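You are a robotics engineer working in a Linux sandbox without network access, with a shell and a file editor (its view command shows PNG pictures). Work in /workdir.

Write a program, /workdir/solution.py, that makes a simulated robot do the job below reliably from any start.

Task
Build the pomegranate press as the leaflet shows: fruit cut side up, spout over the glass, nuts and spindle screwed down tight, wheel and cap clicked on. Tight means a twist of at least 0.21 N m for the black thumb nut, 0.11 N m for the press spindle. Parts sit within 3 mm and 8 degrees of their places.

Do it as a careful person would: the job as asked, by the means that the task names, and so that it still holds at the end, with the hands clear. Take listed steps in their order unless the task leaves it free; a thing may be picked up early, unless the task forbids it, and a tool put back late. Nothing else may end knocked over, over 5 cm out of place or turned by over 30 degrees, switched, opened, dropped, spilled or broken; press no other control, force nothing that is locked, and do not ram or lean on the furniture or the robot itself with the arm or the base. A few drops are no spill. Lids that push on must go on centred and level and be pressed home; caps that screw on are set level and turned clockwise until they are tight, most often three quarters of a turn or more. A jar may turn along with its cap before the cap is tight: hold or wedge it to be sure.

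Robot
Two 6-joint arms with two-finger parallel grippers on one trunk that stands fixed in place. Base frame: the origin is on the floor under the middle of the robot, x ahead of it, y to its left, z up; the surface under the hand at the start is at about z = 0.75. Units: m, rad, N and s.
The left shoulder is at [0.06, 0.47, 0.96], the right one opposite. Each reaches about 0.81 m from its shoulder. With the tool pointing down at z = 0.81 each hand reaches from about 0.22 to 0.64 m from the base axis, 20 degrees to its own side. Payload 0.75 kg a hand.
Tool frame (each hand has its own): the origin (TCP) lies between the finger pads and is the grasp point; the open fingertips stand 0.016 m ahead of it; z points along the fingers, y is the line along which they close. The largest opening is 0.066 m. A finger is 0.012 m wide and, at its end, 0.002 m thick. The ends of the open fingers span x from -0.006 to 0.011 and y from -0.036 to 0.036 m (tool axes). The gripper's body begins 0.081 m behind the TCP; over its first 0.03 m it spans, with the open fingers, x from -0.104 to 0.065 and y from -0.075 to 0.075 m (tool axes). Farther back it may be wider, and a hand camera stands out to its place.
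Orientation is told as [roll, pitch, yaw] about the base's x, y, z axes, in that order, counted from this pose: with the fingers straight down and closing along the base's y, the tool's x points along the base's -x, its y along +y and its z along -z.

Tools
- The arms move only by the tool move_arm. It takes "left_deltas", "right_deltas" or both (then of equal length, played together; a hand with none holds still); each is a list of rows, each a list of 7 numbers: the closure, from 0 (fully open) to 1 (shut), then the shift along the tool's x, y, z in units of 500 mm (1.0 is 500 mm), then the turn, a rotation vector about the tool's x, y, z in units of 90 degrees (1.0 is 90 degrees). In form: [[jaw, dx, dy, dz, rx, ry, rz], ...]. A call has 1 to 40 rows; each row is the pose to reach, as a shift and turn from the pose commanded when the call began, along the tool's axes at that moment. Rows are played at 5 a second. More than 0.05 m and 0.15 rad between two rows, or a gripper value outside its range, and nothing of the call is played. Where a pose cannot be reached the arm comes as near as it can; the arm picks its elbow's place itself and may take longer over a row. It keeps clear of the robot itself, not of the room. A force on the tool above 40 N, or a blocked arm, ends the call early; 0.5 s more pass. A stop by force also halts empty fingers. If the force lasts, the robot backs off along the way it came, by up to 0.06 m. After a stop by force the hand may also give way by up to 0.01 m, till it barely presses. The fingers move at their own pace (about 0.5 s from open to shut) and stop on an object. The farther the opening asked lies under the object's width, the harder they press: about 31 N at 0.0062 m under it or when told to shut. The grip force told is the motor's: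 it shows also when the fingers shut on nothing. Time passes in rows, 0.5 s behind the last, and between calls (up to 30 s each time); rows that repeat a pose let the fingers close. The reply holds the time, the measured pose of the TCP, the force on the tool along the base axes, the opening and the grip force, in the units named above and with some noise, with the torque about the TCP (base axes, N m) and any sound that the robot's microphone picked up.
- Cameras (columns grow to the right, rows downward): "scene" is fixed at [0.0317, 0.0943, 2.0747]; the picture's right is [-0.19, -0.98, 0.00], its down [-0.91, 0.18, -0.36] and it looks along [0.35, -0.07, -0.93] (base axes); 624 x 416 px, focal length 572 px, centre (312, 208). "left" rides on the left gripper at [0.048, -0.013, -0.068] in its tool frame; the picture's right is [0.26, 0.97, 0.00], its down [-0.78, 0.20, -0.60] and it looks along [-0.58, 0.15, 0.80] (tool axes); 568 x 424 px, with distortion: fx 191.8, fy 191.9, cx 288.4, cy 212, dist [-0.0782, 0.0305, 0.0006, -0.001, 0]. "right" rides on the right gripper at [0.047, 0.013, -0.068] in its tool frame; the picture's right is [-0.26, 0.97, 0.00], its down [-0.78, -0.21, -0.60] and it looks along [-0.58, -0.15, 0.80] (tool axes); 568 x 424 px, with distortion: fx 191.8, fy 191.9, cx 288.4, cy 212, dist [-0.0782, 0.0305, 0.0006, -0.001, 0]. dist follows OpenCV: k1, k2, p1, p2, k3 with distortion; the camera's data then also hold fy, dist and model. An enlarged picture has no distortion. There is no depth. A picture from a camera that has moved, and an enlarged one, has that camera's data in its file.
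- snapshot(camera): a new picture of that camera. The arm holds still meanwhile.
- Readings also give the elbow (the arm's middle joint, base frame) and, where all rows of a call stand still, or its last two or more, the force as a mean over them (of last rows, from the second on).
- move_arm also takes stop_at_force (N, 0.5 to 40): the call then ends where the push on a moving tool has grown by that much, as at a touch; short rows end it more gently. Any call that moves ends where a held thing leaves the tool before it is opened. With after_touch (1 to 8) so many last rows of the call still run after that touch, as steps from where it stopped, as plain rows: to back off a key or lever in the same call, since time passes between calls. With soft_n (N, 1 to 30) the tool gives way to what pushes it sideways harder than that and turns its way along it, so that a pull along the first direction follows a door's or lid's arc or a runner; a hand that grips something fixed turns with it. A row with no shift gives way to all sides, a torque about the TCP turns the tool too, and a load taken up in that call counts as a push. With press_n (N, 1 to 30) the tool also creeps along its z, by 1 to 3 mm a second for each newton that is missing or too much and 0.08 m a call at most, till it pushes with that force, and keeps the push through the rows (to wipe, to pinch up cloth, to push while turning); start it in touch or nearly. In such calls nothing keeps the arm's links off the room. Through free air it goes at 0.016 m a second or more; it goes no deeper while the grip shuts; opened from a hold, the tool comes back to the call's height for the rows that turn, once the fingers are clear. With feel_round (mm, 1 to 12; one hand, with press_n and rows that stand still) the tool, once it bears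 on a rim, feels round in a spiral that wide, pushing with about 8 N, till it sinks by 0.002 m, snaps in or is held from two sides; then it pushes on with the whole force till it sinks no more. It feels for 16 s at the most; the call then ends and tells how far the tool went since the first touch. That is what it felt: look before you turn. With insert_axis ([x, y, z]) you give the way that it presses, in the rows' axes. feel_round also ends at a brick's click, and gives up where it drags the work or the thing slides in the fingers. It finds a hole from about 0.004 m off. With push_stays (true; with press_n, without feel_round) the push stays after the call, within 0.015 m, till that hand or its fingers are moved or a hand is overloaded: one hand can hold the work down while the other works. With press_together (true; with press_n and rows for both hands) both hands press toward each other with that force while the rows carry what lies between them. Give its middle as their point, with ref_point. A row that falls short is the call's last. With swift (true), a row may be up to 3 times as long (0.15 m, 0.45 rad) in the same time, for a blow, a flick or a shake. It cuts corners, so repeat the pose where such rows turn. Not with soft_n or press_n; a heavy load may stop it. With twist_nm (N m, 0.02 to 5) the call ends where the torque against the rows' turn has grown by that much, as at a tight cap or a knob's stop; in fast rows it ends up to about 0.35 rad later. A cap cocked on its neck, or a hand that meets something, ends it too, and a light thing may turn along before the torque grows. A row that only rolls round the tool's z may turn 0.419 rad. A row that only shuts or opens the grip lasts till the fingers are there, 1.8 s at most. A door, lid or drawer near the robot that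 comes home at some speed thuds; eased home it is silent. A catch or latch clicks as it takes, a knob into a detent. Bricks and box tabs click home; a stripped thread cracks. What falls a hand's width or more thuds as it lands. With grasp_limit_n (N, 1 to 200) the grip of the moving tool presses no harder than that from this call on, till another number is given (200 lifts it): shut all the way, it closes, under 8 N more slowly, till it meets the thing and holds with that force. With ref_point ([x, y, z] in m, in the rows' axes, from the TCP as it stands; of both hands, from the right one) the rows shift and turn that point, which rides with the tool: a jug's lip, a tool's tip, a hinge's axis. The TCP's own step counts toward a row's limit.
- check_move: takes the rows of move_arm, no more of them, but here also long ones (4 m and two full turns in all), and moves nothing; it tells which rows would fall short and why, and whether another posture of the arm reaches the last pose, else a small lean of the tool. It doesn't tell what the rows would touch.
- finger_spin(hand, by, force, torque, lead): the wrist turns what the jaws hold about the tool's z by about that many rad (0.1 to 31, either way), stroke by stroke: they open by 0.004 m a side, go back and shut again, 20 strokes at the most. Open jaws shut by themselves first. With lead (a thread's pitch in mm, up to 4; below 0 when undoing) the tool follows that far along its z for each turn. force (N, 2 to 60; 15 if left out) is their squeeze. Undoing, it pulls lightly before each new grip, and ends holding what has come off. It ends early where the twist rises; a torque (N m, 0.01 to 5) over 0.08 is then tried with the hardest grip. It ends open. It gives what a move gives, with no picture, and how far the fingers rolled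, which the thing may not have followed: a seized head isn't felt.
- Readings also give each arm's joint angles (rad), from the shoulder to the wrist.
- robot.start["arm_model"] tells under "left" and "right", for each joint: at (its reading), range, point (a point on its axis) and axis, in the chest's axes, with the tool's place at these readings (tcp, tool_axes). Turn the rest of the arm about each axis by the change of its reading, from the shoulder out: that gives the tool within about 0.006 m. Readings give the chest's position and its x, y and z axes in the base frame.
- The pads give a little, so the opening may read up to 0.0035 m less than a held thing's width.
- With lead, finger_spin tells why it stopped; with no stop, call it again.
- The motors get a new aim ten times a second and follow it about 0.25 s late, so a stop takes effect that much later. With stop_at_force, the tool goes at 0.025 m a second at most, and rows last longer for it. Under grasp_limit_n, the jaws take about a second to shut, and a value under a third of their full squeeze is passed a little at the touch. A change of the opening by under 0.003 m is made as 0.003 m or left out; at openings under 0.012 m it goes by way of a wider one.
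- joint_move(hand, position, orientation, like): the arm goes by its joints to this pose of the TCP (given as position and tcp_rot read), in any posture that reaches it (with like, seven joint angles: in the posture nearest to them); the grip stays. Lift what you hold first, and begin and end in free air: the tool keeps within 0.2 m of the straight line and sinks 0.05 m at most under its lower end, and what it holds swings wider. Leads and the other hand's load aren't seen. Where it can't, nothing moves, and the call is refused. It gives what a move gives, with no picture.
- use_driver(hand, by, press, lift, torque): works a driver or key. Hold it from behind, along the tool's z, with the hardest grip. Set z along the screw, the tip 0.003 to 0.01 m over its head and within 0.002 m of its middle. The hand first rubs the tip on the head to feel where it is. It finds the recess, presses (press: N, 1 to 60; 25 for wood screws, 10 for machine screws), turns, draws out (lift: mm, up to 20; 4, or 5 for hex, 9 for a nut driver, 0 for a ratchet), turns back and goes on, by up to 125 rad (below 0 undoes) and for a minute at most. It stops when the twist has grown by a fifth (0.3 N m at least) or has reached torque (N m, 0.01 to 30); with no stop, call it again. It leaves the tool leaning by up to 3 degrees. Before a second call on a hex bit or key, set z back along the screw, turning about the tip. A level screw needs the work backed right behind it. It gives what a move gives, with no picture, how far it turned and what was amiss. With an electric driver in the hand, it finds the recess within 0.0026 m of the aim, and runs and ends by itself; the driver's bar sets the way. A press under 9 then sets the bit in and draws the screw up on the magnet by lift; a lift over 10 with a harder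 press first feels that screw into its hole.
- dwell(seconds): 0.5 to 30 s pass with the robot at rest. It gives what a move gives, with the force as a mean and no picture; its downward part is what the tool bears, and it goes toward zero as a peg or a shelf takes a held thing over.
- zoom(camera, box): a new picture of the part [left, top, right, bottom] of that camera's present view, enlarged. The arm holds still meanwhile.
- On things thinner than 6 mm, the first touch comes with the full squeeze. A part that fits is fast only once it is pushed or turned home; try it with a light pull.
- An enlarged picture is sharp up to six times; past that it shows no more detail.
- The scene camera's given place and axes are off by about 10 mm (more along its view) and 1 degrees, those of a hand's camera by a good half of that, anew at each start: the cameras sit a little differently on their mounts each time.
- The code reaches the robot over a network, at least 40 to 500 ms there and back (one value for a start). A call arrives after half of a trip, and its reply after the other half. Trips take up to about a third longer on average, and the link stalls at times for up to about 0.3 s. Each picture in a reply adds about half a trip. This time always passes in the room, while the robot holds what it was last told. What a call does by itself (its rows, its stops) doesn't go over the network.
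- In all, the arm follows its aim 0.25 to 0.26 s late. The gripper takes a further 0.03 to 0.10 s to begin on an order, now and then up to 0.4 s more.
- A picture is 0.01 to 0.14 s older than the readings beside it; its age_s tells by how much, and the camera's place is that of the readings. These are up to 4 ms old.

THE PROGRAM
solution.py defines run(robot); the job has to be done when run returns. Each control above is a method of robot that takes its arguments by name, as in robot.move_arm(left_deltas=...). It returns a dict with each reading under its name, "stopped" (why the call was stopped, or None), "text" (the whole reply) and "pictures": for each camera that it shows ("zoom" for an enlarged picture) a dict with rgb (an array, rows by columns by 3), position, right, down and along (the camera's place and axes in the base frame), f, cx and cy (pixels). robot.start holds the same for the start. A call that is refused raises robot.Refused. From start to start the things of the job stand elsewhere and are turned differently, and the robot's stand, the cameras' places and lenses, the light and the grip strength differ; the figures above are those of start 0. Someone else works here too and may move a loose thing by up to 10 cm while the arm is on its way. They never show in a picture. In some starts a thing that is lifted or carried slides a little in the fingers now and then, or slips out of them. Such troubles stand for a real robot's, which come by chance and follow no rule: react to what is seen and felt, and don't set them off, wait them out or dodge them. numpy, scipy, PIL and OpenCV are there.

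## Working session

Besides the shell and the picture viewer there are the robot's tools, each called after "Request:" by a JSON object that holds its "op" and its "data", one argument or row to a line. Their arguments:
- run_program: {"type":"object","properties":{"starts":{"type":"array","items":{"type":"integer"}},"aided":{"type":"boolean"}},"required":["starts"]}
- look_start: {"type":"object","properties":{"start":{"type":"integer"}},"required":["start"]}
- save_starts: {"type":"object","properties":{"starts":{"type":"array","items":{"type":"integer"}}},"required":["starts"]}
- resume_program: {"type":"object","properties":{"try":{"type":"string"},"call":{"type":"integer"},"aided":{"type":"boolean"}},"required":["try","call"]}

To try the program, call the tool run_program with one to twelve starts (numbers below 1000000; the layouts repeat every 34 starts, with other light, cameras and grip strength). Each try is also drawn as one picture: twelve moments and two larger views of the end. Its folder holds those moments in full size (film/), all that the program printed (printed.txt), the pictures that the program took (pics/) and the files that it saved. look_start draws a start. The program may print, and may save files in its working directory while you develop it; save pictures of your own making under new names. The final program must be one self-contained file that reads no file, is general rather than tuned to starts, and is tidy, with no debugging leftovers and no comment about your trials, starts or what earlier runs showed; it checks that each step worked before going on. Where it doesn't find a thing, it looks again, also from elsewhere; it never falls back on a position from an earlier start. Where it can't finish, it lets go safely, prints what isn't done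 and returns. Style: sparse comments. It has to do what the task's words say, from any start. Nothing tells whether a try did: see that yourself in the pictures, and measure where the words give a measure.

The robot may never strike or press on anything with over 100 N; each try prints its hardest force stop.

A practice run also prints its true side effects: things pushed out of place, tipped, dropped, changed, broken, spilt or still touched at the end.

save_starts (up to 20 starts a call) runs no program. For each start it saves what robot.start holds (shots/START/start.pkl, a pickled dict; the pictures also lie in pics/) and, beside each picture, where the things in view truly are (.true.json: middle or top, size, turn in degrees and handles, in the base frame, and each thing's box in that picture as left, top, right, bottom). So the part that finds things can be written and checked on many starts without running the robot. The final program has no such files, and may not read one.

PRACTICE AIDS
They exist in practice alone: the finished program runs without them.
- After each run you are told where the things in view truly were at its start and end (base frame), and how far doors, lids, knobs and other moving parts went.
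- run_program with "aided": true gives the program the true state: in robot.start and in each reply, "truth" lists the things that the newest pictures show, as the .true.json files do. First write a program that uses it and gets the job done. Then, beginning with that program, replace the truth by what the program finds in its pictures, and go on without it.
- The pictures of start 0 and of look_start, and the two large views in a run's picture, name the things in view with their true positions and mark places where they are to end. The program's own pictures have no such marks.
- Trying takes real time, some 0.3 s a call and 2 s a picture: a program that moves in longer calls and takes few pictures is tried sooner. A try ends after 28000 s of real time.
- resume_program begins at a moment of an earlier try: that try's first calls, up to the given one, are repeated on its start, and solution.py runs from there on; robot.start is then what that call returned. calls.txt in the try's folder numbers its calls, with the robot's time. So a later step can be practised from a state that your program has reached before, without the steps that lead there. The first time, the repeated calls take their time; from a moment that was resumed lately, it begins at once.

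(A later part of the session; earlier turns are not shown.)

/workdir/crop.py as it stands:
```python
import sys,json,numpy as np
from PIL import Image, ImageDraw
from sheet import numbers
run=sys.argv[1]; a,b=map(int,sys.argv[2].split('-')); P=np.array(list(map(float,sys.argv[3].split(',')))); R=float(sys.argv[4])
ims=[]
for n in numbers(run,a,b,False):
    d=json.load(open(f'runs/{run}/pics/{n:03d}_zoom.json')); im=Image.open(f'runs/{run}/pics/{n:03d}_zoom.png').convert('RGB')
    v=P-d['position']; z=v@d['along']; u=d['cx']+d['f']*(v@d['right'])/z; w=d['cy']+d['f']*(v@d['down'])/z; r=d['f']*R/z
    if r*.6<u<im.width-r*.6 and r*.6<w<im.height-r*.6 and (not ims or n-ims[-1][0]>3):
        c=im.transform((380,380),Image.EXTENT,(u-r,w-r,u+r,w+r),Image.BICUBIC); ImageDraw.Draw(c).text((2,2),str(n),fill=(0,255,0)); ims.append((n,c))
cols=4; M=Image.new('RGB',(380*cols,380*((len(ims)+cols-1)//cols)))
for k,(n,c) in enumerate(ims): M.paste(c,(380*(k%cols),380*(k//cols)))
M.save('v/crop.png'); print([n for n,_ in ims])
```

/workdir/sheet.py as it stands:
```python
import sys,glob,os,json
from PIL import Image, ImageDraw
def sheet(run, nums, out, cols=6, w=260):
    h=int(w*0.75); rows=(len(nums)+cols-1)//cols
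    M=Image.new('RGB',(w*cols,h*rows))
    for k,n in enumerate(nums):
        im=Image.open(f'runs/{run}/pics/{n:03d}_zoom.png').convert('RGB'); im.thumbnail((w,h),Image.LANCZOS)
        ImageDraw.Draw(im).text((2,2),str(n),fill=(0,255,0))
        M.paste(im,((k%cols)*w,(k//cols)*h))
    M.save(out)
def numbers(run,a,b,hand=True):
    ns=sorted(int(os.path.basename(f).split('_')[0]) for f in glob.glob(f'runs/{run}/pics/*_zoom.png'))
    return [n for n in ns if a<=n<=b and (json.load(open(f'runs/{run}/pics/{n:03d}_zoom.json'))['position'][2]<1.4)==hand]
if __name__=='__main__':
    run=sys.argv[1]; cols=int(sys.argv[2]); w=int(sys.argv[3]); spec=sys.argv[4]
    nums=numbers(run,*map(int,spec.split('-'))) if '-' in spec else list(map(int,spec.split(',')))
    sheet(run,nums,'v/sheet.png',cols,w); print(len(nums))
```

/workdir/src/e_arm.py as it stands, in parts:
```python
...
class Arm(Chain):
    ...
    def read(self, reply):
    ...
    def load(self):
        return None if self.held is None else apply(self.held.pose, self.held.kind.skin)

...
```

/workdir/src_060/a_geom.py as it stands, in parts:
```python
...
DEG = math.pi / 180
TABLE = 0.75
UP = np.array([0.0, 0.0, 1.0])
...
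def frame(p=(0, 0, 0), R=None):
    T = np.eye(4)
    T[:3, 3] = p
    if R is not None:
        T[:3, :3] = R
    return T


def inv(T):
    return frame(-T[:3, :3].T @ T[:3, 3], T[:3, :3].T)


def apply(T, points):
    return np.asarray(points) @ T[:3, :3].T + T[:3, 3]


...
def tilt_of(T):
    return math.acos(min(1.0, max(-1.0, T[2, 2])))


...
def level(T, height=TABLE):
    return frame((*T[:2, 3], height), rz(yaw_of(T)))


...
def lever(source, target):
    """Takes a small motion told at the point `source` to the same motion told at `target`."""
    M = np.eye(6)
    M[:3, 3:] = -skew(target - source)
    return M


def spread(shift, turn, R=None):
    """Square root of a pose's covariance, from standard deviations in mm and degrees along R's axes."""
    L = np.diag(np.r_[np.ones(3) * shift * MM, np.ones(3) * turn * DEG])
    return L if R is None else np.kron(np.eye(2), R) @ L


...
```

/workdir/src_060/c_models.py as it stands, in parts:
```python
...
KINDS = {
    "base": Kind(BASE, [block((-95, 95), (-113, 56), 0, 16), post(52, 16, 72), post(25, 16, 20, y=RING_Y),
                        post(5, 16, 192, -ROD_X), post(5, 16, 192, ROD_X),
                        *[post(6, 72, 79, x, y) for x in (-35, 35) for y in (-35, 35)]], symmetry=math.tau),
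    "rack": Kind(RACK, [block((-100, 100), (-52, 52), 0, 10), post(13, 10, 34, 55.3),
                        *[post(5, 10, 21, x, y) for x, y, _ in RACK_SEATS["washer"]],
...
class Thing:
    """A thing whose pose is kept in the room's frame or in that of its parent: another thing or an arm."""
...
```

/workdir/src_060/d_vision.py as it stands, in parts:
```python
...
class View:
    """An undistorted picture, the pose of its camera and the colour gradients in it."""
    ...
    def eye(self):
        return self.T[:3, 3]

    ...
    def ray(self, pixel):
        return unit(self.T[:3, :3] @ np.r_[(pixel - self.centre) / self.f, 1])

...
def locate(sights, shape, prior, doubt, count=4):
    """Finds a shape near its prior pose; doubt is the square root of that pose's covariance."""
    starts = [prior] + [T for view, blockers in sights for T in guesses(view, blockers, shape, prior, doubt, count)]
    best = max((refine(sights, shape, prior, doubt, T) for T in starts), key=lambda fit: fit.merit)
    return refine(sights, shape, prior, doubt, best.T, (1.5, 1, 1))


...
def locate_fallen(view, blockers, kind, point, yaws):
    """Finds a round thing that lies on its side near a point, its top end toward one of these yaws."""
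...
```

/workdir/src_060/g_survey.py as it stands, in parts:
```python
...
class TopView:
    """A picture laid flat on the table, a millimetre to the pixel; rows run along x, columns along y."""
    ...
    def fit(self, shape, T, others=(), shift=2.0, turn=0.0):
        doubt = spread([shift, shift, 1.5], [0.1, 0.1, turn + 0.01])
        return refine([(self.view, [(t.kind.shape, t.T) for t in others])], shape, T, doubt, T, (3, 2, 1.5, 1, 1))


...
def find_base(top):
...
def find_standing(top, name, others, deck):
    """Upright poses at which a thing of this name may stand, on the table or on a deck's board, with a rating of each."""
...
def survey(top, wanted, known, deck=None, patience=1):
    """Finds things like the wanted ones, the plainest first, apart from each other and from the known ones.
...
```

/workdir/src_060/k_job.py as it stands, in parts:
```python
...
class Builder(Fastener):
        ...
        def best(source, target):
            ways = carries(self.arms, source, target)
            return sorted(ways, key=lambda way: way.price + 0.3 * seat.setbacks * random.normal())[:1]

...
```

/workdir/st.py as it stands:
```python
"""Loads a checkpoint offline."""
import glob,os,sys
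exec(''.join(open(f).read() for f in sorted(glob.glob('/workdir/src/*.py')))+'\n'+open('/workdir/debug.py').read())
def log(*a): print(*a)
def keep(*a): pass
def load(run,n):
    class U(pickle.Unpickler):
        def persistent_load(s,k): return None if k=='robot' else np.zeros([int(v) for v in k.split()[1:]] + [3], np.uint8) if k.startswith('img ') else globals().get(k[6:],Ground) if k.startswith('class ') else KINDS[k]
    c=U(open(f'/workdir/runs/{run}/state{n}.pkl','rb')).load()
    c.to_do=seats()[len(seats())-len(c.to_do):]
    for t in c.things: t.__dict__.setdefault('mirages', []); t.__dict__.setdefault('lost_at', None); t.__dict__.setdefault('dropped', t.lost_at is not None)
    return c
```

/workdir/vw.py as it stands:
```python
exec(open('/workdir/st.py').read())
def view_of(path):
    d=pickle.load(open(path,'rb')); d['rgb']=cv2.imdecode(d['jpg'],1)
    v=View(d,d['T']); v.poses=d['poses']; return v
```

```bash
cd /workdir && python crop.py 061_start166 1300-1440 0.642,-0.047,0.757 0.05; for n in 1318 1319 1320 1321 1325 1355 1425; do cat runs/061_start166/pics/${n}_zoom.json; echo; done; cat debug.py; cat m_run.py m_plain.py build.py
```

```text
[1320, 1332, 1341, 1361, 1371, 1420, 1431]
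{"position": [0.1068, 0.2402, 1.7312], "right": [-0.4145, -0.91, 0.0], "down": [-0.8281, 0.3772, -0.4147], "along": [0.3774, -0.1719, -0.9099], "f": 1143.0, "cx": 624.0, "cy": 416.0, "age_s": 0.046}
{"position": [0.1068, 0.2402, 1.7312], "right": [-0.4145, -0.91, 0.0], "down": [-0.8281, 0.3772, -0.4147], "along": [0.3774, -0.1719, -0.9099], "f": 1143.0, "cx": 624.0, "cy": 0.0, "age_s": 0.038}
{"position": [0.1068, 0.2402, 1.7312], "right": [-0.4145, -0.91, 0.0], "down": [-0.8281, 0.3772, -0.4147], "along": [0.3774, -0.1719, -0.9099], "f": 1143.0, "cx": 0.0, "cy": 416.0, "age_s": 0.036}
{"position": [0.1068, 0.2402, 1.7312], "right": [-0.4145, -0.91, 0.0], "down": [-0.8281, 0.3772, -0.4147], "along": [0.3774, -0.1719, -0.9099], "f": 1143.0, "cx": 0.0, "cy": 0.0, "age_s": 0.047}
{"position": [0.6397, -0.0662, 0.8967], "right": [0.7657, -0.6155, -0.1869], "down": [-0.6428, -0.7417, -0.1914], "along": [-0.0208, 0.2667, -0.9635], "f": 1022.4, "cx": 204.1, "cy": 145.5, "age_s": 0.049}
{"position": [0.6472, -0.071, 0.8966], "right": [0.765, -0.6149, -0.1917], "down": [-0.6435, -0.7411, -0.1912], "along": [-0.0245, 0.2695, -0.9627], "f": 1049.0, "cx": 185.3, "cy": 143.8, "age_s": 0.028}
{"position": [0.637, -0.0653, 0.897], "right": [0.7667, -0.616, -0.1813], "down": [-0.6419, -0.7421, -0.193], "along": [-0.0156, 0.2643, -0.9643], "f": 1035.6, "cx": 200.5, "cy": 152.7, "age_s": 0.027}
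import pickle, time, os, sys, traceback
np.set_printoptions(precision=1, suppress=True, linewidth=200)
_LOG = []
def log(*a):
    with open('log.txt', 'a') as f: print(*a, file=f)
def mmdeg(d): return np.round(np.array(d) / np.repeat([MM, DEG], 3)[:len(d)], 1)
_N = [0]; _TRUE = {}; _LAST = ['']
def keep(view, items, tag):
    img = view.rgb.copy()
    for (shape, T), col in zip(items, itertools.cycle([(0, 255, 0), (0, 255, 255), (255, 0, 255), (255, 255, 0)])):
        p, _ = outline(view, shape, T, (), 5)
        for u in np.round(view.pixels(apply(T, p))).astype(int): img[u[1], u[0]] = col
    os.makedirs('k', exist_ok=True); _N[0] += 1
    cv2.imwrite(f'k/{_N[0]:03d}_{tag}.jpg', img[::-1, ::-1, ::-1], [cv2.IMWRITE_JPEG_QUALITY, 88])
    pickle.dump(dict(jpg=cv2.imencode('.jpg', view.rgb, [cv2.IMWRITE_JPEG_QUALITY, 93, cv2.IMWRITE_JPEG_SAMPLING_FACTOR, cv2.IMWRITE_JPEG_SAMPLING_FACTOR_444])[1], f=view.f, cx=view.centre[0] + .5, cy=view.centre[1] + .5, T=view.T, poses=[T for _, T in items]), open(f'k/{_N[0]:03d}_{tag}.pkl', 'wb'))
    log(f'  [k {_N[0]}]')
def said(reply):
    return ' | '.join(l for l in reply['text'].split('\n') if 'out of reach' in l or l and not l.startswith(('left', 'right', 'chest', 'time', 'truth', 'The picture')))[:300]
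class Counted:
    def __init__(s, robot, n=0): s.r, s.n, s.start, s.Refused, s.truth = robot, n, robot.start, robot.Refused, None
    def __getattr__(s, k):
        f = getattr(s.r, k)
        def call(**a):
            s.n += 1
            r = f(**a); s.truth = r.get('truth') or s.truth
            if r.get('truth'):
                T = r['truth']; T = T['things'] if isinstance(T, dict) else T
                _TRUE.update({x['name']: x for x in T})
            return r
        return call
class _P(pickle.Pickler):
    def persistent_id(s, o):
        if isinstance(o, Counted): return 'robot'
        if isinstance(o, np.ndarray) and o.dtype == np.uint8 and o.ndim == 3: return 'img %d %d' % o.shape[:2]
        if isinstance(o, Kind): return [k for k in KINDS if KINDS[k] is o][0]
        if isinstance(o, type) and o.__name__ in globals() and globals()[o.__name__] is o and o.__module__ == Thing.__module__: return 'class ' + o.__name__
def checkpoint(cell):
    log(f'=== checkpoint {cell.robot.n} cpu {time.process_time():.0f} next {cell.to_do[0].name if cell.to_do else None}')
    trace(cell)
    g = cell.ground and cell.ground.maps
    if cell.ground: cell.ground.maps = g.astype(np.float16)
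    with open(f'state{cell.robot.n}.pkl', 'wb') as f: _P(f).dump(cell)
    if cell.ground: cell.ground.maps = g
def restore(path, robot):
    class U(pickle.Unpickler):
        def persistent_load(s, k): return robot if k == 'robot' else np.zeros([int(v) for v in k.split()[1:]] + [3], np.uint8) if k.startswith('img ') else None if k == 'none' else globals().get(k[6:], Ground) if k.startswith('class ') else KINDS[k]
    return U(open(path, 'rb')).load()
def begin(robot):
    if robot.start['time_s'] > 1:
        def when(run_, n): return float(open(f'/workdir/runs/{run_}/calls.txt').read().split('\n' + n + ' ')[1].split()[0])
        run_, n = min((l.split() for l in open('/workdir/resume.txt') if l.strip()), key=lambda l: abs(when(*l) - robot.start['time_s']))
        c = restore(f'/workdir/runs/{run_}/state{n}.pkl', Counted(robot, int(n)))
        old, all_ = c.to_do, seats()
        c.done, c.to_do = all_[:len(all_) - len(old)], all_[len(all_) - len(old):]
        for t in c.things:
            if t.seat is not None:
                was, t.seat = t.seat, [x for x in all_ if x.name == t.seat.name and norm(x.at - t.seat.at) < 0.01][0]
                if getattr(was, 'part', getattr(was, 'started', None)) is t: t.seat.part = t
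        for t in c.things: t.__dict__.setdefault('mirages', []); t.__dict__.setdefault('lost_at', None); t.__dict__.setdefault('dropped', t.lost_at is not None)
        if c.to_do[0].name == 'cap': c.named('wheel')[0].pose[2, 3] = 0.198
        return c
    return Builder(Counted(robot))
def show(c, tag, *watch):
    T = c.robot.truth or []
    T = T['things'] if isinstance(T, dict) else T
    log(tag, [(x['name'][-8:], x['centre'], x.get('yaw'), x.get('tilt')) for x in T if any(k in x['name'] for k in watch)])
def truly(c, thing):
    try: return _truly(c, thing)
    except Exception as e: return 'TRUE? ' + repr(e)
def _truly(c, thing):
    T = c.robot.truth or []
    T = T['things'] if isinstance(T, dict) else T
    key = {'plate': 'press plate', 'pan': 'juice pan', 'fruit': 'pomegranate half'}.get(thing.name, thing.name)
    b = [x for x in T if 'press base' in x['name']]; m = [x for x in T if key in x['name']]
    if not b or not m: return ''
    x = min(m, key=lambda x: norm(np.array(x['centre']) - thing.T[:3, 3]))
    B = frame(b[0]['centre'], rz(b[0]['yaw'] * DEG)) @ frame((0, 0.0285, -0.096))
    p = apply(inv(B), np.array(x['centre']) + (rz(x['yaw'] * DEG) @ (0, 0.017, 0) if thing.name == 'pan' else 0)) * 1e3
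    return f"TRUE {p[:2]} foot {x['foot_top_z'][0] * 1e3 - 750:.0f} tilt {x['tilt']} yaw {(x['yaw'] - b[0]['yaw'] + 180) % 360 - 180}"
def probe(c, arm, tag):
    if not c.robot.truth: return
    c.robot.zoom(camera=arm.side, box=[70, 50, 498, 374])
    t = arm.held; P = inv(c.base.T) @ t.T
    log(f"  probe {tag} {t.name} thought {apply(P, (0, 0, t.kind.top / 2))[:2] * 1e3} foot {P[2, 3] * 1e3:.1f} {truly(c, t)} F {arm.force}")
def trace(c):
    b = [x for n, x in _TRUE.items() if 'press base' in n]
    if not b: return
    B = frame(b[0]['centre'], rz(b[0]['yaw'] * DEG)) @ frame((0, 0.0285, -0.096)); out = []
    for n, x in _TRUE.items():
        for key in ('glass', 'strainer', 'juice pan', 'disc', 'pomegranate half', 'basket', 'press plate', 'crossbar'):
            if key in n and 'yaw' in x:
                p = apply(inv(B), np.array(x['centre']) + (rz(x['yaw'] * DEG) @ (0, 0.017, 0) if 'pan' in key else 0))[:2] * 1e3 - (0, RING_Y * (key in ('glass', 'strainer')))
                if norm(p) < 15: out.append(f"{key.split()[-1][:2]} {p[0]:.0f},{p[1]:.0f}" + (f" y{(x['yaw'] - b[0]['yaw'] + 180) % 360 - 180:.0f}" if 'pan' in key else '') + (f" t{x['tilt']}" if x['tilt'] > 1 else ''))
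    log('TRACE', ' | '.join(sorted(out)))
def moved(arm, count, free, before, lag, part, aim):
    with open('moves.txt', 'a') as f: print(arm.sign, count, int(free), int(arm.held is not None), *np.round(np.r_[before, lag, part[-1], aim, arm.q, arm.band(arm.q), part[max(-6, -count)]], 5), file=f)
def run(robot):
    c = begin(robot)
    stop = open('/workdir/stop.txt').read().strip()
    old = Builder.step
    def step(s):
        if s.to_do[0].name in stop.split(): raise SystemError('stop')
        return old(s)
    Builder.step = step
    try:
        c.build()
        c.stand_back()
        log('FINISHED', [s.name for s in c.to_do])
    except Exception as e:
        log('ENDED', [f.name for f in traceback.extract_tb(e.__traceback__)][2:], repr(e), traceback.extract_tb(e.__traceback__)[-1].lineno)
def run(robot):
    c = Builder(Counted(robot))
    try:
        c.build()
        c.stand_back()
        log('FINISHED', [s.name for s in c.to_do])
    except Exception as e:
        log('ENDED', [f.name for f in traceback.extract_tb(e.__traceback__)][2:], repr(e), traceback.extract_tb(e.__traceback__)[-1].lineno)
"""build.py [extra.py ...]: development build; build.py final: the clean program."""
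import glob,sys,re
final=sys.argv[1:]==['final']
text=''.join(open(f).read() for f in sorted(glob.glob('/workdir/src/*.py')))
if final:
    text=''.join(l for l in text.splitlines(True) if not l.rstrip().endswith('#DBG'))
else:
    text+='\n\n'+open('/workdir/debug.py').read()+''.join('\n\n'+open(f).read() for f in sys.argv[1:])
compile(text,'solution.py','exec')
open('/workdir/solution.py','w').write(text)
print(len(text.splitlines()),'lines')
```

View /workdir/v/crop.png

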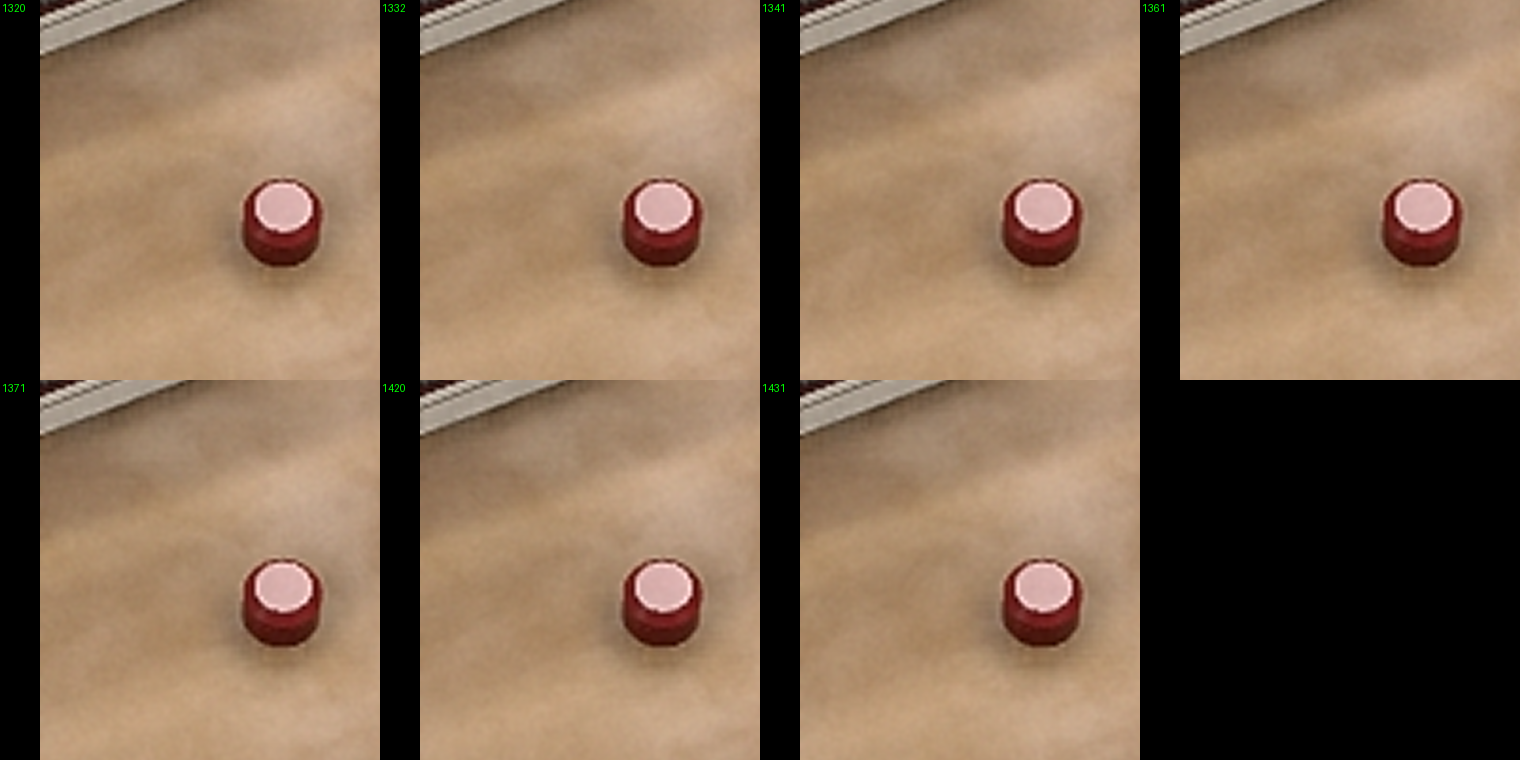

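```bash
cd /workdir && export OMP_NUM_THREADS=1 OPENBLAS_NUM_THREADS=1 && cat > pv.py <<'EOF'
exec(open('/workdir/vw.py').read())
import json
def pic(run,n):
    d=json.load(open(f'/workdir/runs/{run}/pics/{n:03d}_zoom.json')); d['rgb']=cv2.imread(f'/workdir/runs/{run}/pics/{n:03d}_zoom.png')[...,::-1].copy(); return d
def pose_of(d):
    U,_,V=np.linalg.svd(np.c_[d['right'],d['down'],d['along']]); return frame(d['position'],U@V)
def over(run,ns):
    ps=[pic(run,n) for n in ns]; cx=max(p['cx'] for p in ps); cy=max(p['cy'] for p in ps)
    W=int(max(cx-p['cx'] for p in ps))+624; H=int(max(cy-p['cy'] for p in ps))+416; im=np.zeros((H,W,3),np.uint8)
    for p in ps: x,y=int(cx-p['cx']),int(cy-p['cy']); im[y:y+416,x:x+624]=p['rgb']
    return View(dict(rgb=im,f=ps[0]['f'],cx=cx,cy=cy),pose_of(ps[0]))
EOF
cat > t166.py <<'EOF'
exec(open('/workdir/pv.py').read())
top=TopView(over('061_start166',[1318,1319,1320,1321]))
b=find_base(top); base=Thing('base',level(b.T)); print(b.score,b.T[:3,3]*1e3)
for r,T in find_standing(top,'cap',[base],None): print(round(r,2),T[:2,3]*1e3,round(top.fit(KINDS['cap'].shape,T).score,2))
for t in survey(top,[Thing('cap')],[base]): print(t.T[:3,3]*1e3,tilt_of(t.T)/DEG)
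for n in (1325,1355,1425):
    d=pic('061_start166',n); v=View(d,pose_of(d)); r=v.ray(v.size/2); P=v.eye+r*(0.757-v.eye[2])/r[2]
    f=locate_fallen(v,(),KINDS['cap'],P,np.arange(12)*math.tau/12)
    g={k:locate([(v,())],KINDS[k].shape,frame((*P[:2],TABLE)),spread([8,8,3],[.3,.3,.01])).score for k in ('cap','upturned cap')}
    print(n,round(f.score,2),g)
EOF
python t166.py; du -sh runs/05[0-9]*/k 2>/dev/null | wc -l; ls runs/*/k/*_over.pkl | cut -d/ -f2 | uniq -c | wc -l; ls runs/*/k/*_over.pkl | wc -l; df -h /workdir | tail -1; ls
```

```text
0.4011242140379788 [368.3  82.1 740. ]
0.29 [617.7 -61.7] 0.38
0.17 [719.7 271.9] 0.21
0.17 [770.5 -22.9] 0.21
0.14 [716.3 -12. ] 0.15
0.16 [716.7  55.6] 0.19
0.15 [776.8 -34. ] 0.18
  fallen cap [(np.float64(0.42), 26, array([712.9, 275. ])), (np.float64(0.48), 32, array([626.4, -66.7])), (np.float64(0.38), 24, array([728.2,  93.5]))]
found lying cap 0.48 [626.4 -66.7 760.8] tilt 90
[626.4 -66.7 760.8] 89.98992751824736
1325 0.21 {'cap': np.float64(0.7162909041557648), 'upturned cap': np.float64(0.6490078223942697)}
1355 0.19 {'cap': np.float64(0.7030733333116232), 'upturned cap': np.float64(0.29127622043065454)}
1425 0.18 {'cap': np.float64(0.6890186855765386), 'upturned cap': np.float64(0.6482968198907655)}
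52
114
2579
/dev/vda        252G  9.5G   72G  12% /
F
L
S
__pycache__
acc.py
audit.py
bm.py
build.py
cal0.pkl
cal1_0.pkl
cal1_14.pkl
cal1_7.pkl
calall.pkl
crop.py
debug.py
dev.py
drift.py
drift2.py
ed.py
ends.py
exc.py
exp1.py
eyes.pkl
final_060.py
fitarm.py
fr.pkl
fr.py
fr2.py
fr3.py
fr4.py
kin.py
lay.py
ld.py
m_collect.py
m_enter.py
m_exp.py
m_exp2.py
m_fric.py
m_plain.py
m_run.py
m_tumble.py
m_turn.py
meas.py
mont.py
ov.py
p1.py
p2.py
p3.py
pics
plot.py
pv.py
resume.txt
runs
servo.py
sfm.py
sheet.py
shots
sim.py
sim_extra.py
solution.py
sp.py
src
src_031
src_042
src_043
src_044
src_046
src_049
src_050
src_050b
src_054
src_056
src_057
src_058
src_060
st.py
start0
stop.txt
t.py
t0.txt
t1.txt
t166.py
t2.py
t3.py
t_askew.py
t_cal.py
t_cal2.py
t_cal3.py
t_fing.py
t_fing2.py
t_insp.py
t_insp2.py
t_survey.py
tmp.pkl
tr.py
v
vw.py
```

```bash
cd /workdir && export OMP_NUM_THREADS=1 OPENBLAS_NUM_THREADS=1 && cat > t162.py <<'EOF'
exec(open('/workdir/pv.py').read())
K=KINDS['column']
for n in (591,596,605,606,611,616,622,623):
    d=pic('061_start162',n); v=View(d,pose_of(d)); best=None
    g=cv2.cvtColor(d['rgb'],cv2.COLOR_RGB2GRAY)
    px={591:(170,97),596:(130,100),605:(115,92),606:(130,92),611:(70,12),616:(130,95),622:(108,58),623:(110,57)}[n]
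    r=v.ray(np.array(px)*d['rgb'].shape[1]/260)
    for depth in (0.035,0.042,0.05,0.06,0.07,0.08):
        P=v.eye+r*depth; T=frame(P-0.14*UP)
        f=locate([(v,())],K.shape,T,lever(P,T[:3,3])@spread(4,[6,6,.01]))
        if best is None or f.score>best.score: best=f
    top_=apply(best.T,0.14*UP)
    print(n,round(best.score,2),'top in cam',apply(inv(v.T),top_)*1e3,'top-eye',(top_-v.eye)*1e3,'eye',v.eye*1e3,'tilt',round(tilt_of(best.T)/DEG),'along',d['along'])
EOF
python t162.py; cat src/f_plan.py | sed -n '1,224p'
```

```text
591 0.4 top in cam [-7.9 -9.3 71.1] top-eye [ -3.1  19.1 -69.5] eye [ 404.7   19.1 1173. ] tilt 9 along [-0.1391, 0.1255, -0.9823]
596 0.61 top in cam [-7.9 -9.5 71.3] top-eye [ -4.4  18.5 -69.8] eye [ 381.3   17.4 1157.8] tilt 2 along [-0.157, 0.114, -0.981]
605 0.51 top in cam [ -8.6 -10.2  69.5] top-eye [ -0.7  21.9 -67.3] eye [ 379.3   13.5 1148.6] tilt 1 along [-0.1164, 0.155, -0.9811]
606 0.52 top in cam [ -8.6 -10.3  70.1] top-eye [ -0.7  22.  -67.9] eye [ 379.3   13.5 1148.6] tilt 4 along [-0.1163, 0.1551, -0.981]
611 0.33 top in cam [-12.5 -18.7  45.5] top-eye [  7.3  22.5 -44.9] eye [ 403.2   18.2 1172.9] tilt 8 along [-0.1516, 0.1126, -0.982]
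616 0.62 top in cam [-13.  -19.5  52.8] top-eye [ 12.9  26.2 -49.9] eye [ 365.4    6.8 1140.1] tilt 11 along [-0.0434, 0.1611, -0.986]
622 0.6 top in cam [-13.7 -21.7  53.3] top-eye [ 21.5  35.  -42.6] eye [ 358.1    2.8 1083.3] tilt 4 along [0.1122, 0.3013, -0.9469]
623 0.54 top in cam [-13.7 -21.7  53.3] top-eye [ 21.5  35.  -42.6] eye [ 358.1    2.8 1083.3] tilt 4 along [0.1122, 0.3013, -0.9469]


# ---------------------------------------------------------------- keeping clear

def distances(points, obstacles, floor=True):
    """Signed distance from each point to the nearest obstacle or to the table."""
    x, y, hx, hy, r, wall, low, high, c, s = obstacles.T
    dx, dy, z = points[:, :1] - x, points[:, 1:2] - y, points[:, 2:]
    u, v = np.abs(c * dx + s * dy) - hx, np.abs(c * dy - s * dx) - hy
    side = np.hypot(np.maximum(u, 0), np.maximum(v, 0)) + np.minimum(np.maximum(u, v), 0) - r
    side = np.where(wall > 0, np.abs(side + wall / 2) - wall / 2, side)
    over = np.maximum(low - z, z - high)
    gap = np.hypot(np.maximum(side, 0), np.maximum(over, 0)) + np.minimum(np.maximum(side, over), 0)
    return np.minimum(gap.min(1, initial=1.0), points[:, 2] - TABLE if floor else 1.0)


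def finger_skin():
    points = []
    for z in (*np.arange(15.5, -20, -3), -22, -27, -33, -40, -50, -60):
        s = (15.5 - max(z, -40)) / 55.5
        low, high = (-1.6 - 20.4 * s, 8.4 + 10.5 * s) if z > -45 else (-29, 26)
        points += [(x, y, z) for x in np.linspace(low, high, 3 + 2 * (z < -10)) for y in (5.5 * s, 1.8 + 24.6 * s)]
    return np.array(points) * MM


def hand_balls():
    """Balls (middle and radius) that fill the gripper's body, its camera and its housing, with a margin."""
    balls = [(x, y, -96, 21) for x in (-10, 10) for y in np.linspace(-60, 60, 7)]
    balls += [(x, y, z, 20) for x, z in ((32, -85), (52, -76)) for y in (-14, 14)]
    balls += [(x, y, z, 22) for x, z in ((-35, -122), (-60, -127), (-88, -116), (-82, -135)) for y in (-10, 10)]
    balls += [(0, 0, z, 42) for z in (-125, -150, -175, -200)]
    return np.array(balls) * MM


FINGER_SKIN, HAND_BALLS = finger_skin(), hand_balls()


def finger_points(opening):
    return np.vstack([(FINGER_SKIN + (0, opening / 2, 0)) * (1, side, 1) for side in (-1, 1)])


def clearance(arm, q, obstacles, opening, load=None, exempt=None, floor=True):
    """How near the fingers, the held thing's points or the arm come to the obstacles.

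    The fingers are not checked against the `exempt` obstacles, which they are meant to touch.
    """
    T, joints, _ = arm.links(q + arm.misreading(q))
    tips = apply(T, finger_points(opening) if load is None else np.vstack([finger_points(opening), load]))
    limb = joints[3] + np.linspace(0.1, 1, 8)[:, None] * (joints[2] - joints[3])
    bulk = np.vstack([apply(T, HAND_BALLS[:, :3]), limb])
    everything = obstacles if exempt is None else np.vstack([obstacles, exempt])
    return min(distances(tips, obstacles, floor).min(), (distances(bulk, everything) - np.r_[HAND_BALLS[:, 3], [0.04] * 8]).min())


def lifted(arm, q, height):
    """The leg that raises the tool to a height, drawing it in toward the shoulder where it must."""
    T = arm.tool(q)
    inward = unit((arm.shoulder - T[:3, 3] + T[:3, 2] * TOOL_LENGTH) * (1, 1, 0))
    for pull in (0, 0.01, 0.025, 0.05, 0.09):
        leg = arm.leg(q, shifted(T, UP * max(height - T[2, 3], 0) + inward * pull))
        if leg is not None:
            return leg
    return None


def joint_line(a, b):
    return list(np.linspace(a, b, 2 + int(np.abs(a - b).max() / 0.03)))


def exits(arm, q, clear):
    """Ways out from a posture: some way straight up, and then by the joints."""
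    random, found = np.random.default_rng(0), []
    for rise in random.uniform(0, 0.16, 90):
        up = lifted(arm, q, arm.tool(q)[2, 3] + rise)
        if up is not None and clear(up):
            on = joint_line(up[-1], up[-1] + random.uniform() * random.normal((0, -0.5, 0, 0, 0, 0), 0.3))
            if strain(on[-1]) < strain(q) + 1 and arm.readings(arm.tool(on[-1]), on[-1]) is not None and clear(on):
                found.append([up, on])
    return found


def route(arm, start, goal, obstacles, opening, load=None, gap=0.012):
    """Legs from one set of joint readings to another: up no higher than needed, across, and down."""
    ends = [arm.tool(q) for q in (start, goal)]
    floor = [clearance(arm, q, obstacles, opening, load) for q in (start, goal)]

    def clear(leg, least):
        return all(clearance(arm, q, obstacles, opening, load) >= least for q in leg[::-1])

    low, high = sorted(T[2, 3] for T in ends)
    least = [min(f - 1.5 * MM, 4 * MM) for f in floor]
    for loosely, height in itertools.product((load is None, True), [low, *np.arange(high, 1.2, 0.02)]):
        up, down = lifted(arm, start, height), lifted(arm, goal, height)
        if up is None or down is None:
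            continue
        options = [arm.leg(up[-1], arm.tool(down[-1]), turns) for turns in (0, 1, -1)]
        options = [leg for leg in options if leg is not None and np.abs(leg[-1] - down[-1]).max() < 0.05]
        if loosely:
            options.append(joint_line(up[-1], down[-1]))
        for across in options:
            if clear(across, gap) and clear(up, least[0]) and clear(down, least[1]):
                return [up, across, down[::-1]]
    ways = [[way for way in exits(arm, q, functools.partial(clear, least=room)) if clear(way[1][-1:], gap + 0.01)]
            for q, room in zip((start, goal), least)]
    for (up, out), (down, into) in sorted(itertools.product(*ways), key=lambda pair: norm(pair[0][1][-1] - pair[1][1][-1])):
        if clear(joint_line(out[-1], into[-1]), gap):
            return [up, out, joint_line(out[-1], into[-1]), into[::-1], down[::-1]]
    return None


# ---------------------------------------------------------------- choosing grips

TILTS = np.array([0, -12, 12, -22, 22, -32, 32, -41, 41, -50, 50, -60, 60, -72, 72, -85, 85]) * DEG
AZIMUTHS = np.arange(24) * math.tau / 24


def hand_pose(point, azimuth, tilt, grip=(0, 0, 0)):
    """The tool's pose with `grip` at the point; a positive tilt leans the hand back, away from the azimuth."""
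    return frame(point, rz(azimuth) @ ry(-tilt) @ DOWN) @ frame(-np.array(grip, float))


def lean_of(T):
    return math.atan2(-T[2, 0], -T[2, 2])


def grip_pose(kind, azimuth, tilt, side, slant):
    """The tool's pose in the frame of the thing that it grips; slanted jaws pinch a head across its rims or faces."""
    if slant:
        grip = (3.4 * MM, 0, (22.5 if abs(slant) > 1 else 10.5) * MM)
        return frame((0, 0, kind.bulge), rz(azimuth) @ rx(slant)) @ hand_pose((0, 0, 0), 0, tilt, grip)
    lift = 5 * MM * (abs(math.cos(tilt)) + abs(math.sin(tilt)) - 1) if kind.at < 0.013 else 0
    point = rz(azimuth) @ (0, side * kind.aside, kind.at + lift)
    return hand_pose(point, azimuth, tilt, (2.5 * MM * (tilt != 0 or kind.aside > 0), 0, 10.5 * MM))


def run_in(thing, T):
    """How far from its grip the hand comes down: the wall of a lying tube is reached from its end."""
    return T[:3, 2] * (0.02 if thing.kind.aside and lies(T) else 0.0)


def holds(thing, T):
    """The tilts, sides and slants by which a thing at this pose may be gripped."""
    found = list(itertools.product(TILTS, (1, -1) if thing.kind.aside else (1,), (0,)))
    if lies(T):
        found += [(sign * tilt * DEG, 1, 0) for tilt in (97, 110, 122, 133) for sign in (-1, 1)]
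    if lies(T) and thing.name in ("spindle", "glass"):
        found += [(math.pi / 2, 1, sign * math.pi / 2) for sign in (-1, 1)]
    if lies(T) and thing.name == "spindle":
        found += [(sign * tilt * DEG, 1, slant * DEG)
                  for tilt in (30, 42, 124, 136) for sign in (-1, 1) for slant in (-70, -36, 36, 70)]
    return found


def azimuths(thing, side):
    return [a for a in AZIMUTHS if thing.name != "pan" or side * math.cos(a) > -0.7]


def strain(q):
    """A price for postures near a straight elbow, a straight wrist or the end of a joint's travel."""
    ends = np.delete(to_ends(q), 2)
    straight = 2 * math.exp((0.3 - q[2]) / 0.15) + 3 * math.exp(-abs(q[4]) / 0.2)
    return straight + (q[4] < 0) + np.exp(-ends / 0.1).sum() + 8 * np.exp(-ends[2:] / 0.04).sum() + 0.1 * q[3] ** 2


class Stances:
    """The ways in which the arms can hold a thing at one pose and raise it straight by `rise`."""

    def __init__(self, thing, T, rise, obstacles, seat=False):
        self.thing, self.T, self.rise, self.seat, self.known = thing, T, rise, seat, {}
        self.opening, self.least = (thing.kind.ajar, -0.5 * MM) if seat else (thing.kind.open, 1.5 * MM)
        self.own, self.run_in = thing.obstacles(T), run_in(thing, T)
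        reach = norm(obstacles[:, :2] - T[:2, 3]) - norm(obstacles[:, 2:4]) - obstacles[:, 4]
        self.obstacles = obstacles[reach < 0.4]

    def price(self, arm, grip):
        T = self.T @ grip
        if abs(T[2, 1]) > 0.35 or T[2, 2] > 0.1 or apply(T, finger_points(self.opening))[:, 2].min() < TABLE - 1 * MM:
            return math.inf
        q = arm.readings(T)
        top = None if q is None else arm.readings(raised(T, self.rise), q)
        if top is None or np.abs(top - q).max() > 1.2 or self.run_in.any() and arm.readings(shifted(T, self.run_in), q) is None:
            return math.inf
        gap = 1.0
        for height in np.r_[0, self.rise, np.arange(0.035, TABLE + 0.2 - T[2, 3], 0.035)]:
            on_way = arm.readings(shifted(T, self.run_in + height * UP), q) if height else q
            if on_way is not None:
                spare = clearance(arm, on_way, self.obstacles, self.opening, exempt=self.own, floor=False)
                gap = min(gap, spare - 4 * MM * (height > self.rise + 0.01))
            if gap < self.least:
                return math.inf
        lean = lean_of(T)
        price = 4 * math.exp(-gap / (5 * MM)) + max(strain(q), strain(top)) + (lean / 0.8) ** 2 + 0.6 * max(lean, 0) + 3 * abs(T[2, 1])
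        if self.seat and len(self.thing.kind.marks):
            marks = apply(inv(grip), self.thing.kind.marks)
            price += (~arm.covers(marks) | fingers(self.thing.kind.width, 2).hides(marks, arm.mount[:3, 3])).sum()
        return price

    def options(self, arm, hold):
        key = arm, hold
            prices = [(self.price(arm, grip_pose(self.thing.kind, a, *hold)), a) for a in azimuths(self.thing, hold[1])]
            self.known[key] = sorted(option for option in prices if option[0] < math.inf)


class Carry:
    """Which arm takes a thing, by which grip, and by how much it turns a round thing on the way."""

    def __init__(self, price, arm, grip, turn):
        self.price, self.arm, self.grip, self.turn = price, arm, grip, turn


def carries(arms, source, target):
    """The ways to take a thing from one pose to another in one go, the cheapest first."""
    kind, found = source.thing.kind, []
    for hold, arm in itertools.product(holds(source.thing, source.T), arms):
        if not lies(target.T) and any((hold[0] / 0.8) ** 2 > carry.price for carry in found) or not source.options(arm, hold):
            continue
        for (first, a), (second, b) in itertools.product(source.options(arm, hold), target.options(arm, hold)):
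            turn = wrap(b - a)
            if not kind.symmetry or abs(math.remainder(turn, kind.symmetry)) < 1e-6:
                swing = norm(rotvec(target.T[:3, :3] @ rz(turn) @ source.T[:3, :3].T))
                found.append(Carry(first + second + 0.1 * swing + (hold[2] != 0), arm, (a, *hold), turn))
    return sorted(found, key=lambda carry: carry.price)
```

```bash
cd /workdir && cp solution.py final_060.py && cat > solution.py <<'EOF'
def run(robot):
    reply = robot.snapshot(camera="scene")
    truth = reply["truth"]
    for x in truth["things"] if isinstance(truth, dict) else truth:
        if any(k in x["name"] for k in ("base", "basket", "plate", "pomegranate half", "pan", "column")):
            print(x["name"], x["centre"], x.get("yaw"), x.get("tilt"))
EOF
```

```text
(no output)
```

Request:
{"op": "resume_program", "data": {
  "try": "061_start162",
  "call": 560,
  "aided": true
}}

```text
start 162: the program ran to its end; ended at 912 s after 1 calls; force stops 0; side effects: fp column2 is still touched; picture: runs/062_start162/film.png
truly, at the start (base frame, m): red press base middle [0.506, -0.062, 0.846], turned -82.0 degrees; small juice glass middle [0.323, -0.02, 0.771], turned -69.0 degrees; small steel strainer middle [0.339, -0.101, 0.761], turned -100.0 degrees; steel juice pan middle [0.554, 0.128, 0.76], turned -88.0 degrees; white drain disc middle [0.462, 0.277, 0.754], turned -47.0 degrees; pomegranate half middle [0.369, 0.114, 0.763], turned -170.0 degrees; perforated press basket middle [0.59, 0.274, 0.775], turned 138.0 degrees; black press plate middle [0.333, 0.205, 0.765], turned -130.0 degrees; red crossbar middle [0.417, -0.302, 0.763], turned -83.0 degrees; press column middle [0.544, -0.219, 0.83],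 turned -92.0 degrees; brass washer middle [0.49, -0.232, 0.77], turned -92.0 degrees; press column middle [0.541, -0.274, 0.83], turned -92.0 degrees; brass washer middle [0.488, -0.292, 0.77], turned -92.0 degrees; black thumb nut middle [0.288, -0.232, 0.758], turned 94.0 degrees; black thumb nut middle [0.36, -0.183, 0.758], turned -1.0 degrees; press spindle middle [0.58, -0.302, 0.764], turned -40.0 degrees
truly, at the end (base frame, m): red press base middle [0.351, -0.041, 0.846], turned -88.0 degrees; small juice glass middle [0.296, -0.042, 0.787], turned -69.0 degrees; small steel strainer middle [0.296, -0.042, 0.806], turned -116.0 degrees; steel juice pan middle [0.363, -0.04, 0.832], turned -91.0 degrees; white drain disc middle [0.38, -0.041, 0.83], turned -47.0 degrees; pomegranate half middle [0.379, -0.04, 0.848], turned -168.0 degrees; perforated press basket middle [0.379, -0.04, 0.851], turned 139.0 degrees; black press plate middle [0.379, -0.041, 0.877], turned -82.0 degrees; red crossbar middle [0.417, -0.302, 0.763], turned -83.0 degrees; press column middle [0.544, -0.219, 0.83], turned -92.0 degrees; brass washer middle [0.49, -0.232, 0.77], turned -92.0 degrees; press column middle [0.391, 0.032, 1.011], turned -126.0 degrees; brass washer middle [0.488, -0.292, 0.77], turned -92.0 degrees; black thumb nut middle [0.288, -0.232, 0.758], turned 94.0 degrees; black thumb nut middle [0.36, -0.183, 0.758], turned -1.0 degrees; press spindle middle [0.58, -0.302, 0.765], turned -41.0 degrees
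red press base [0.351, -0.041, 0.846] -88.0 0
steel juice pan [0.363, -0.04, 0.832] -91.0 0
pomegranate half [0.379, -0.04, 0.848] -168.0 0
perforated press basket [0.379, -0.04, 0.851] 139.0 0
black press plate [0.379, -0.041, 0.877] -82.0 0
press column [0.544, -0.219, 0.83] -92.0 0
press column [0.391, 0.032, 1.011] -126.0 9
```

```bash
cd /workdir && cp final_060.py solution.py; ls runs | tail -2
```

```text
061_start169
062_start162
```

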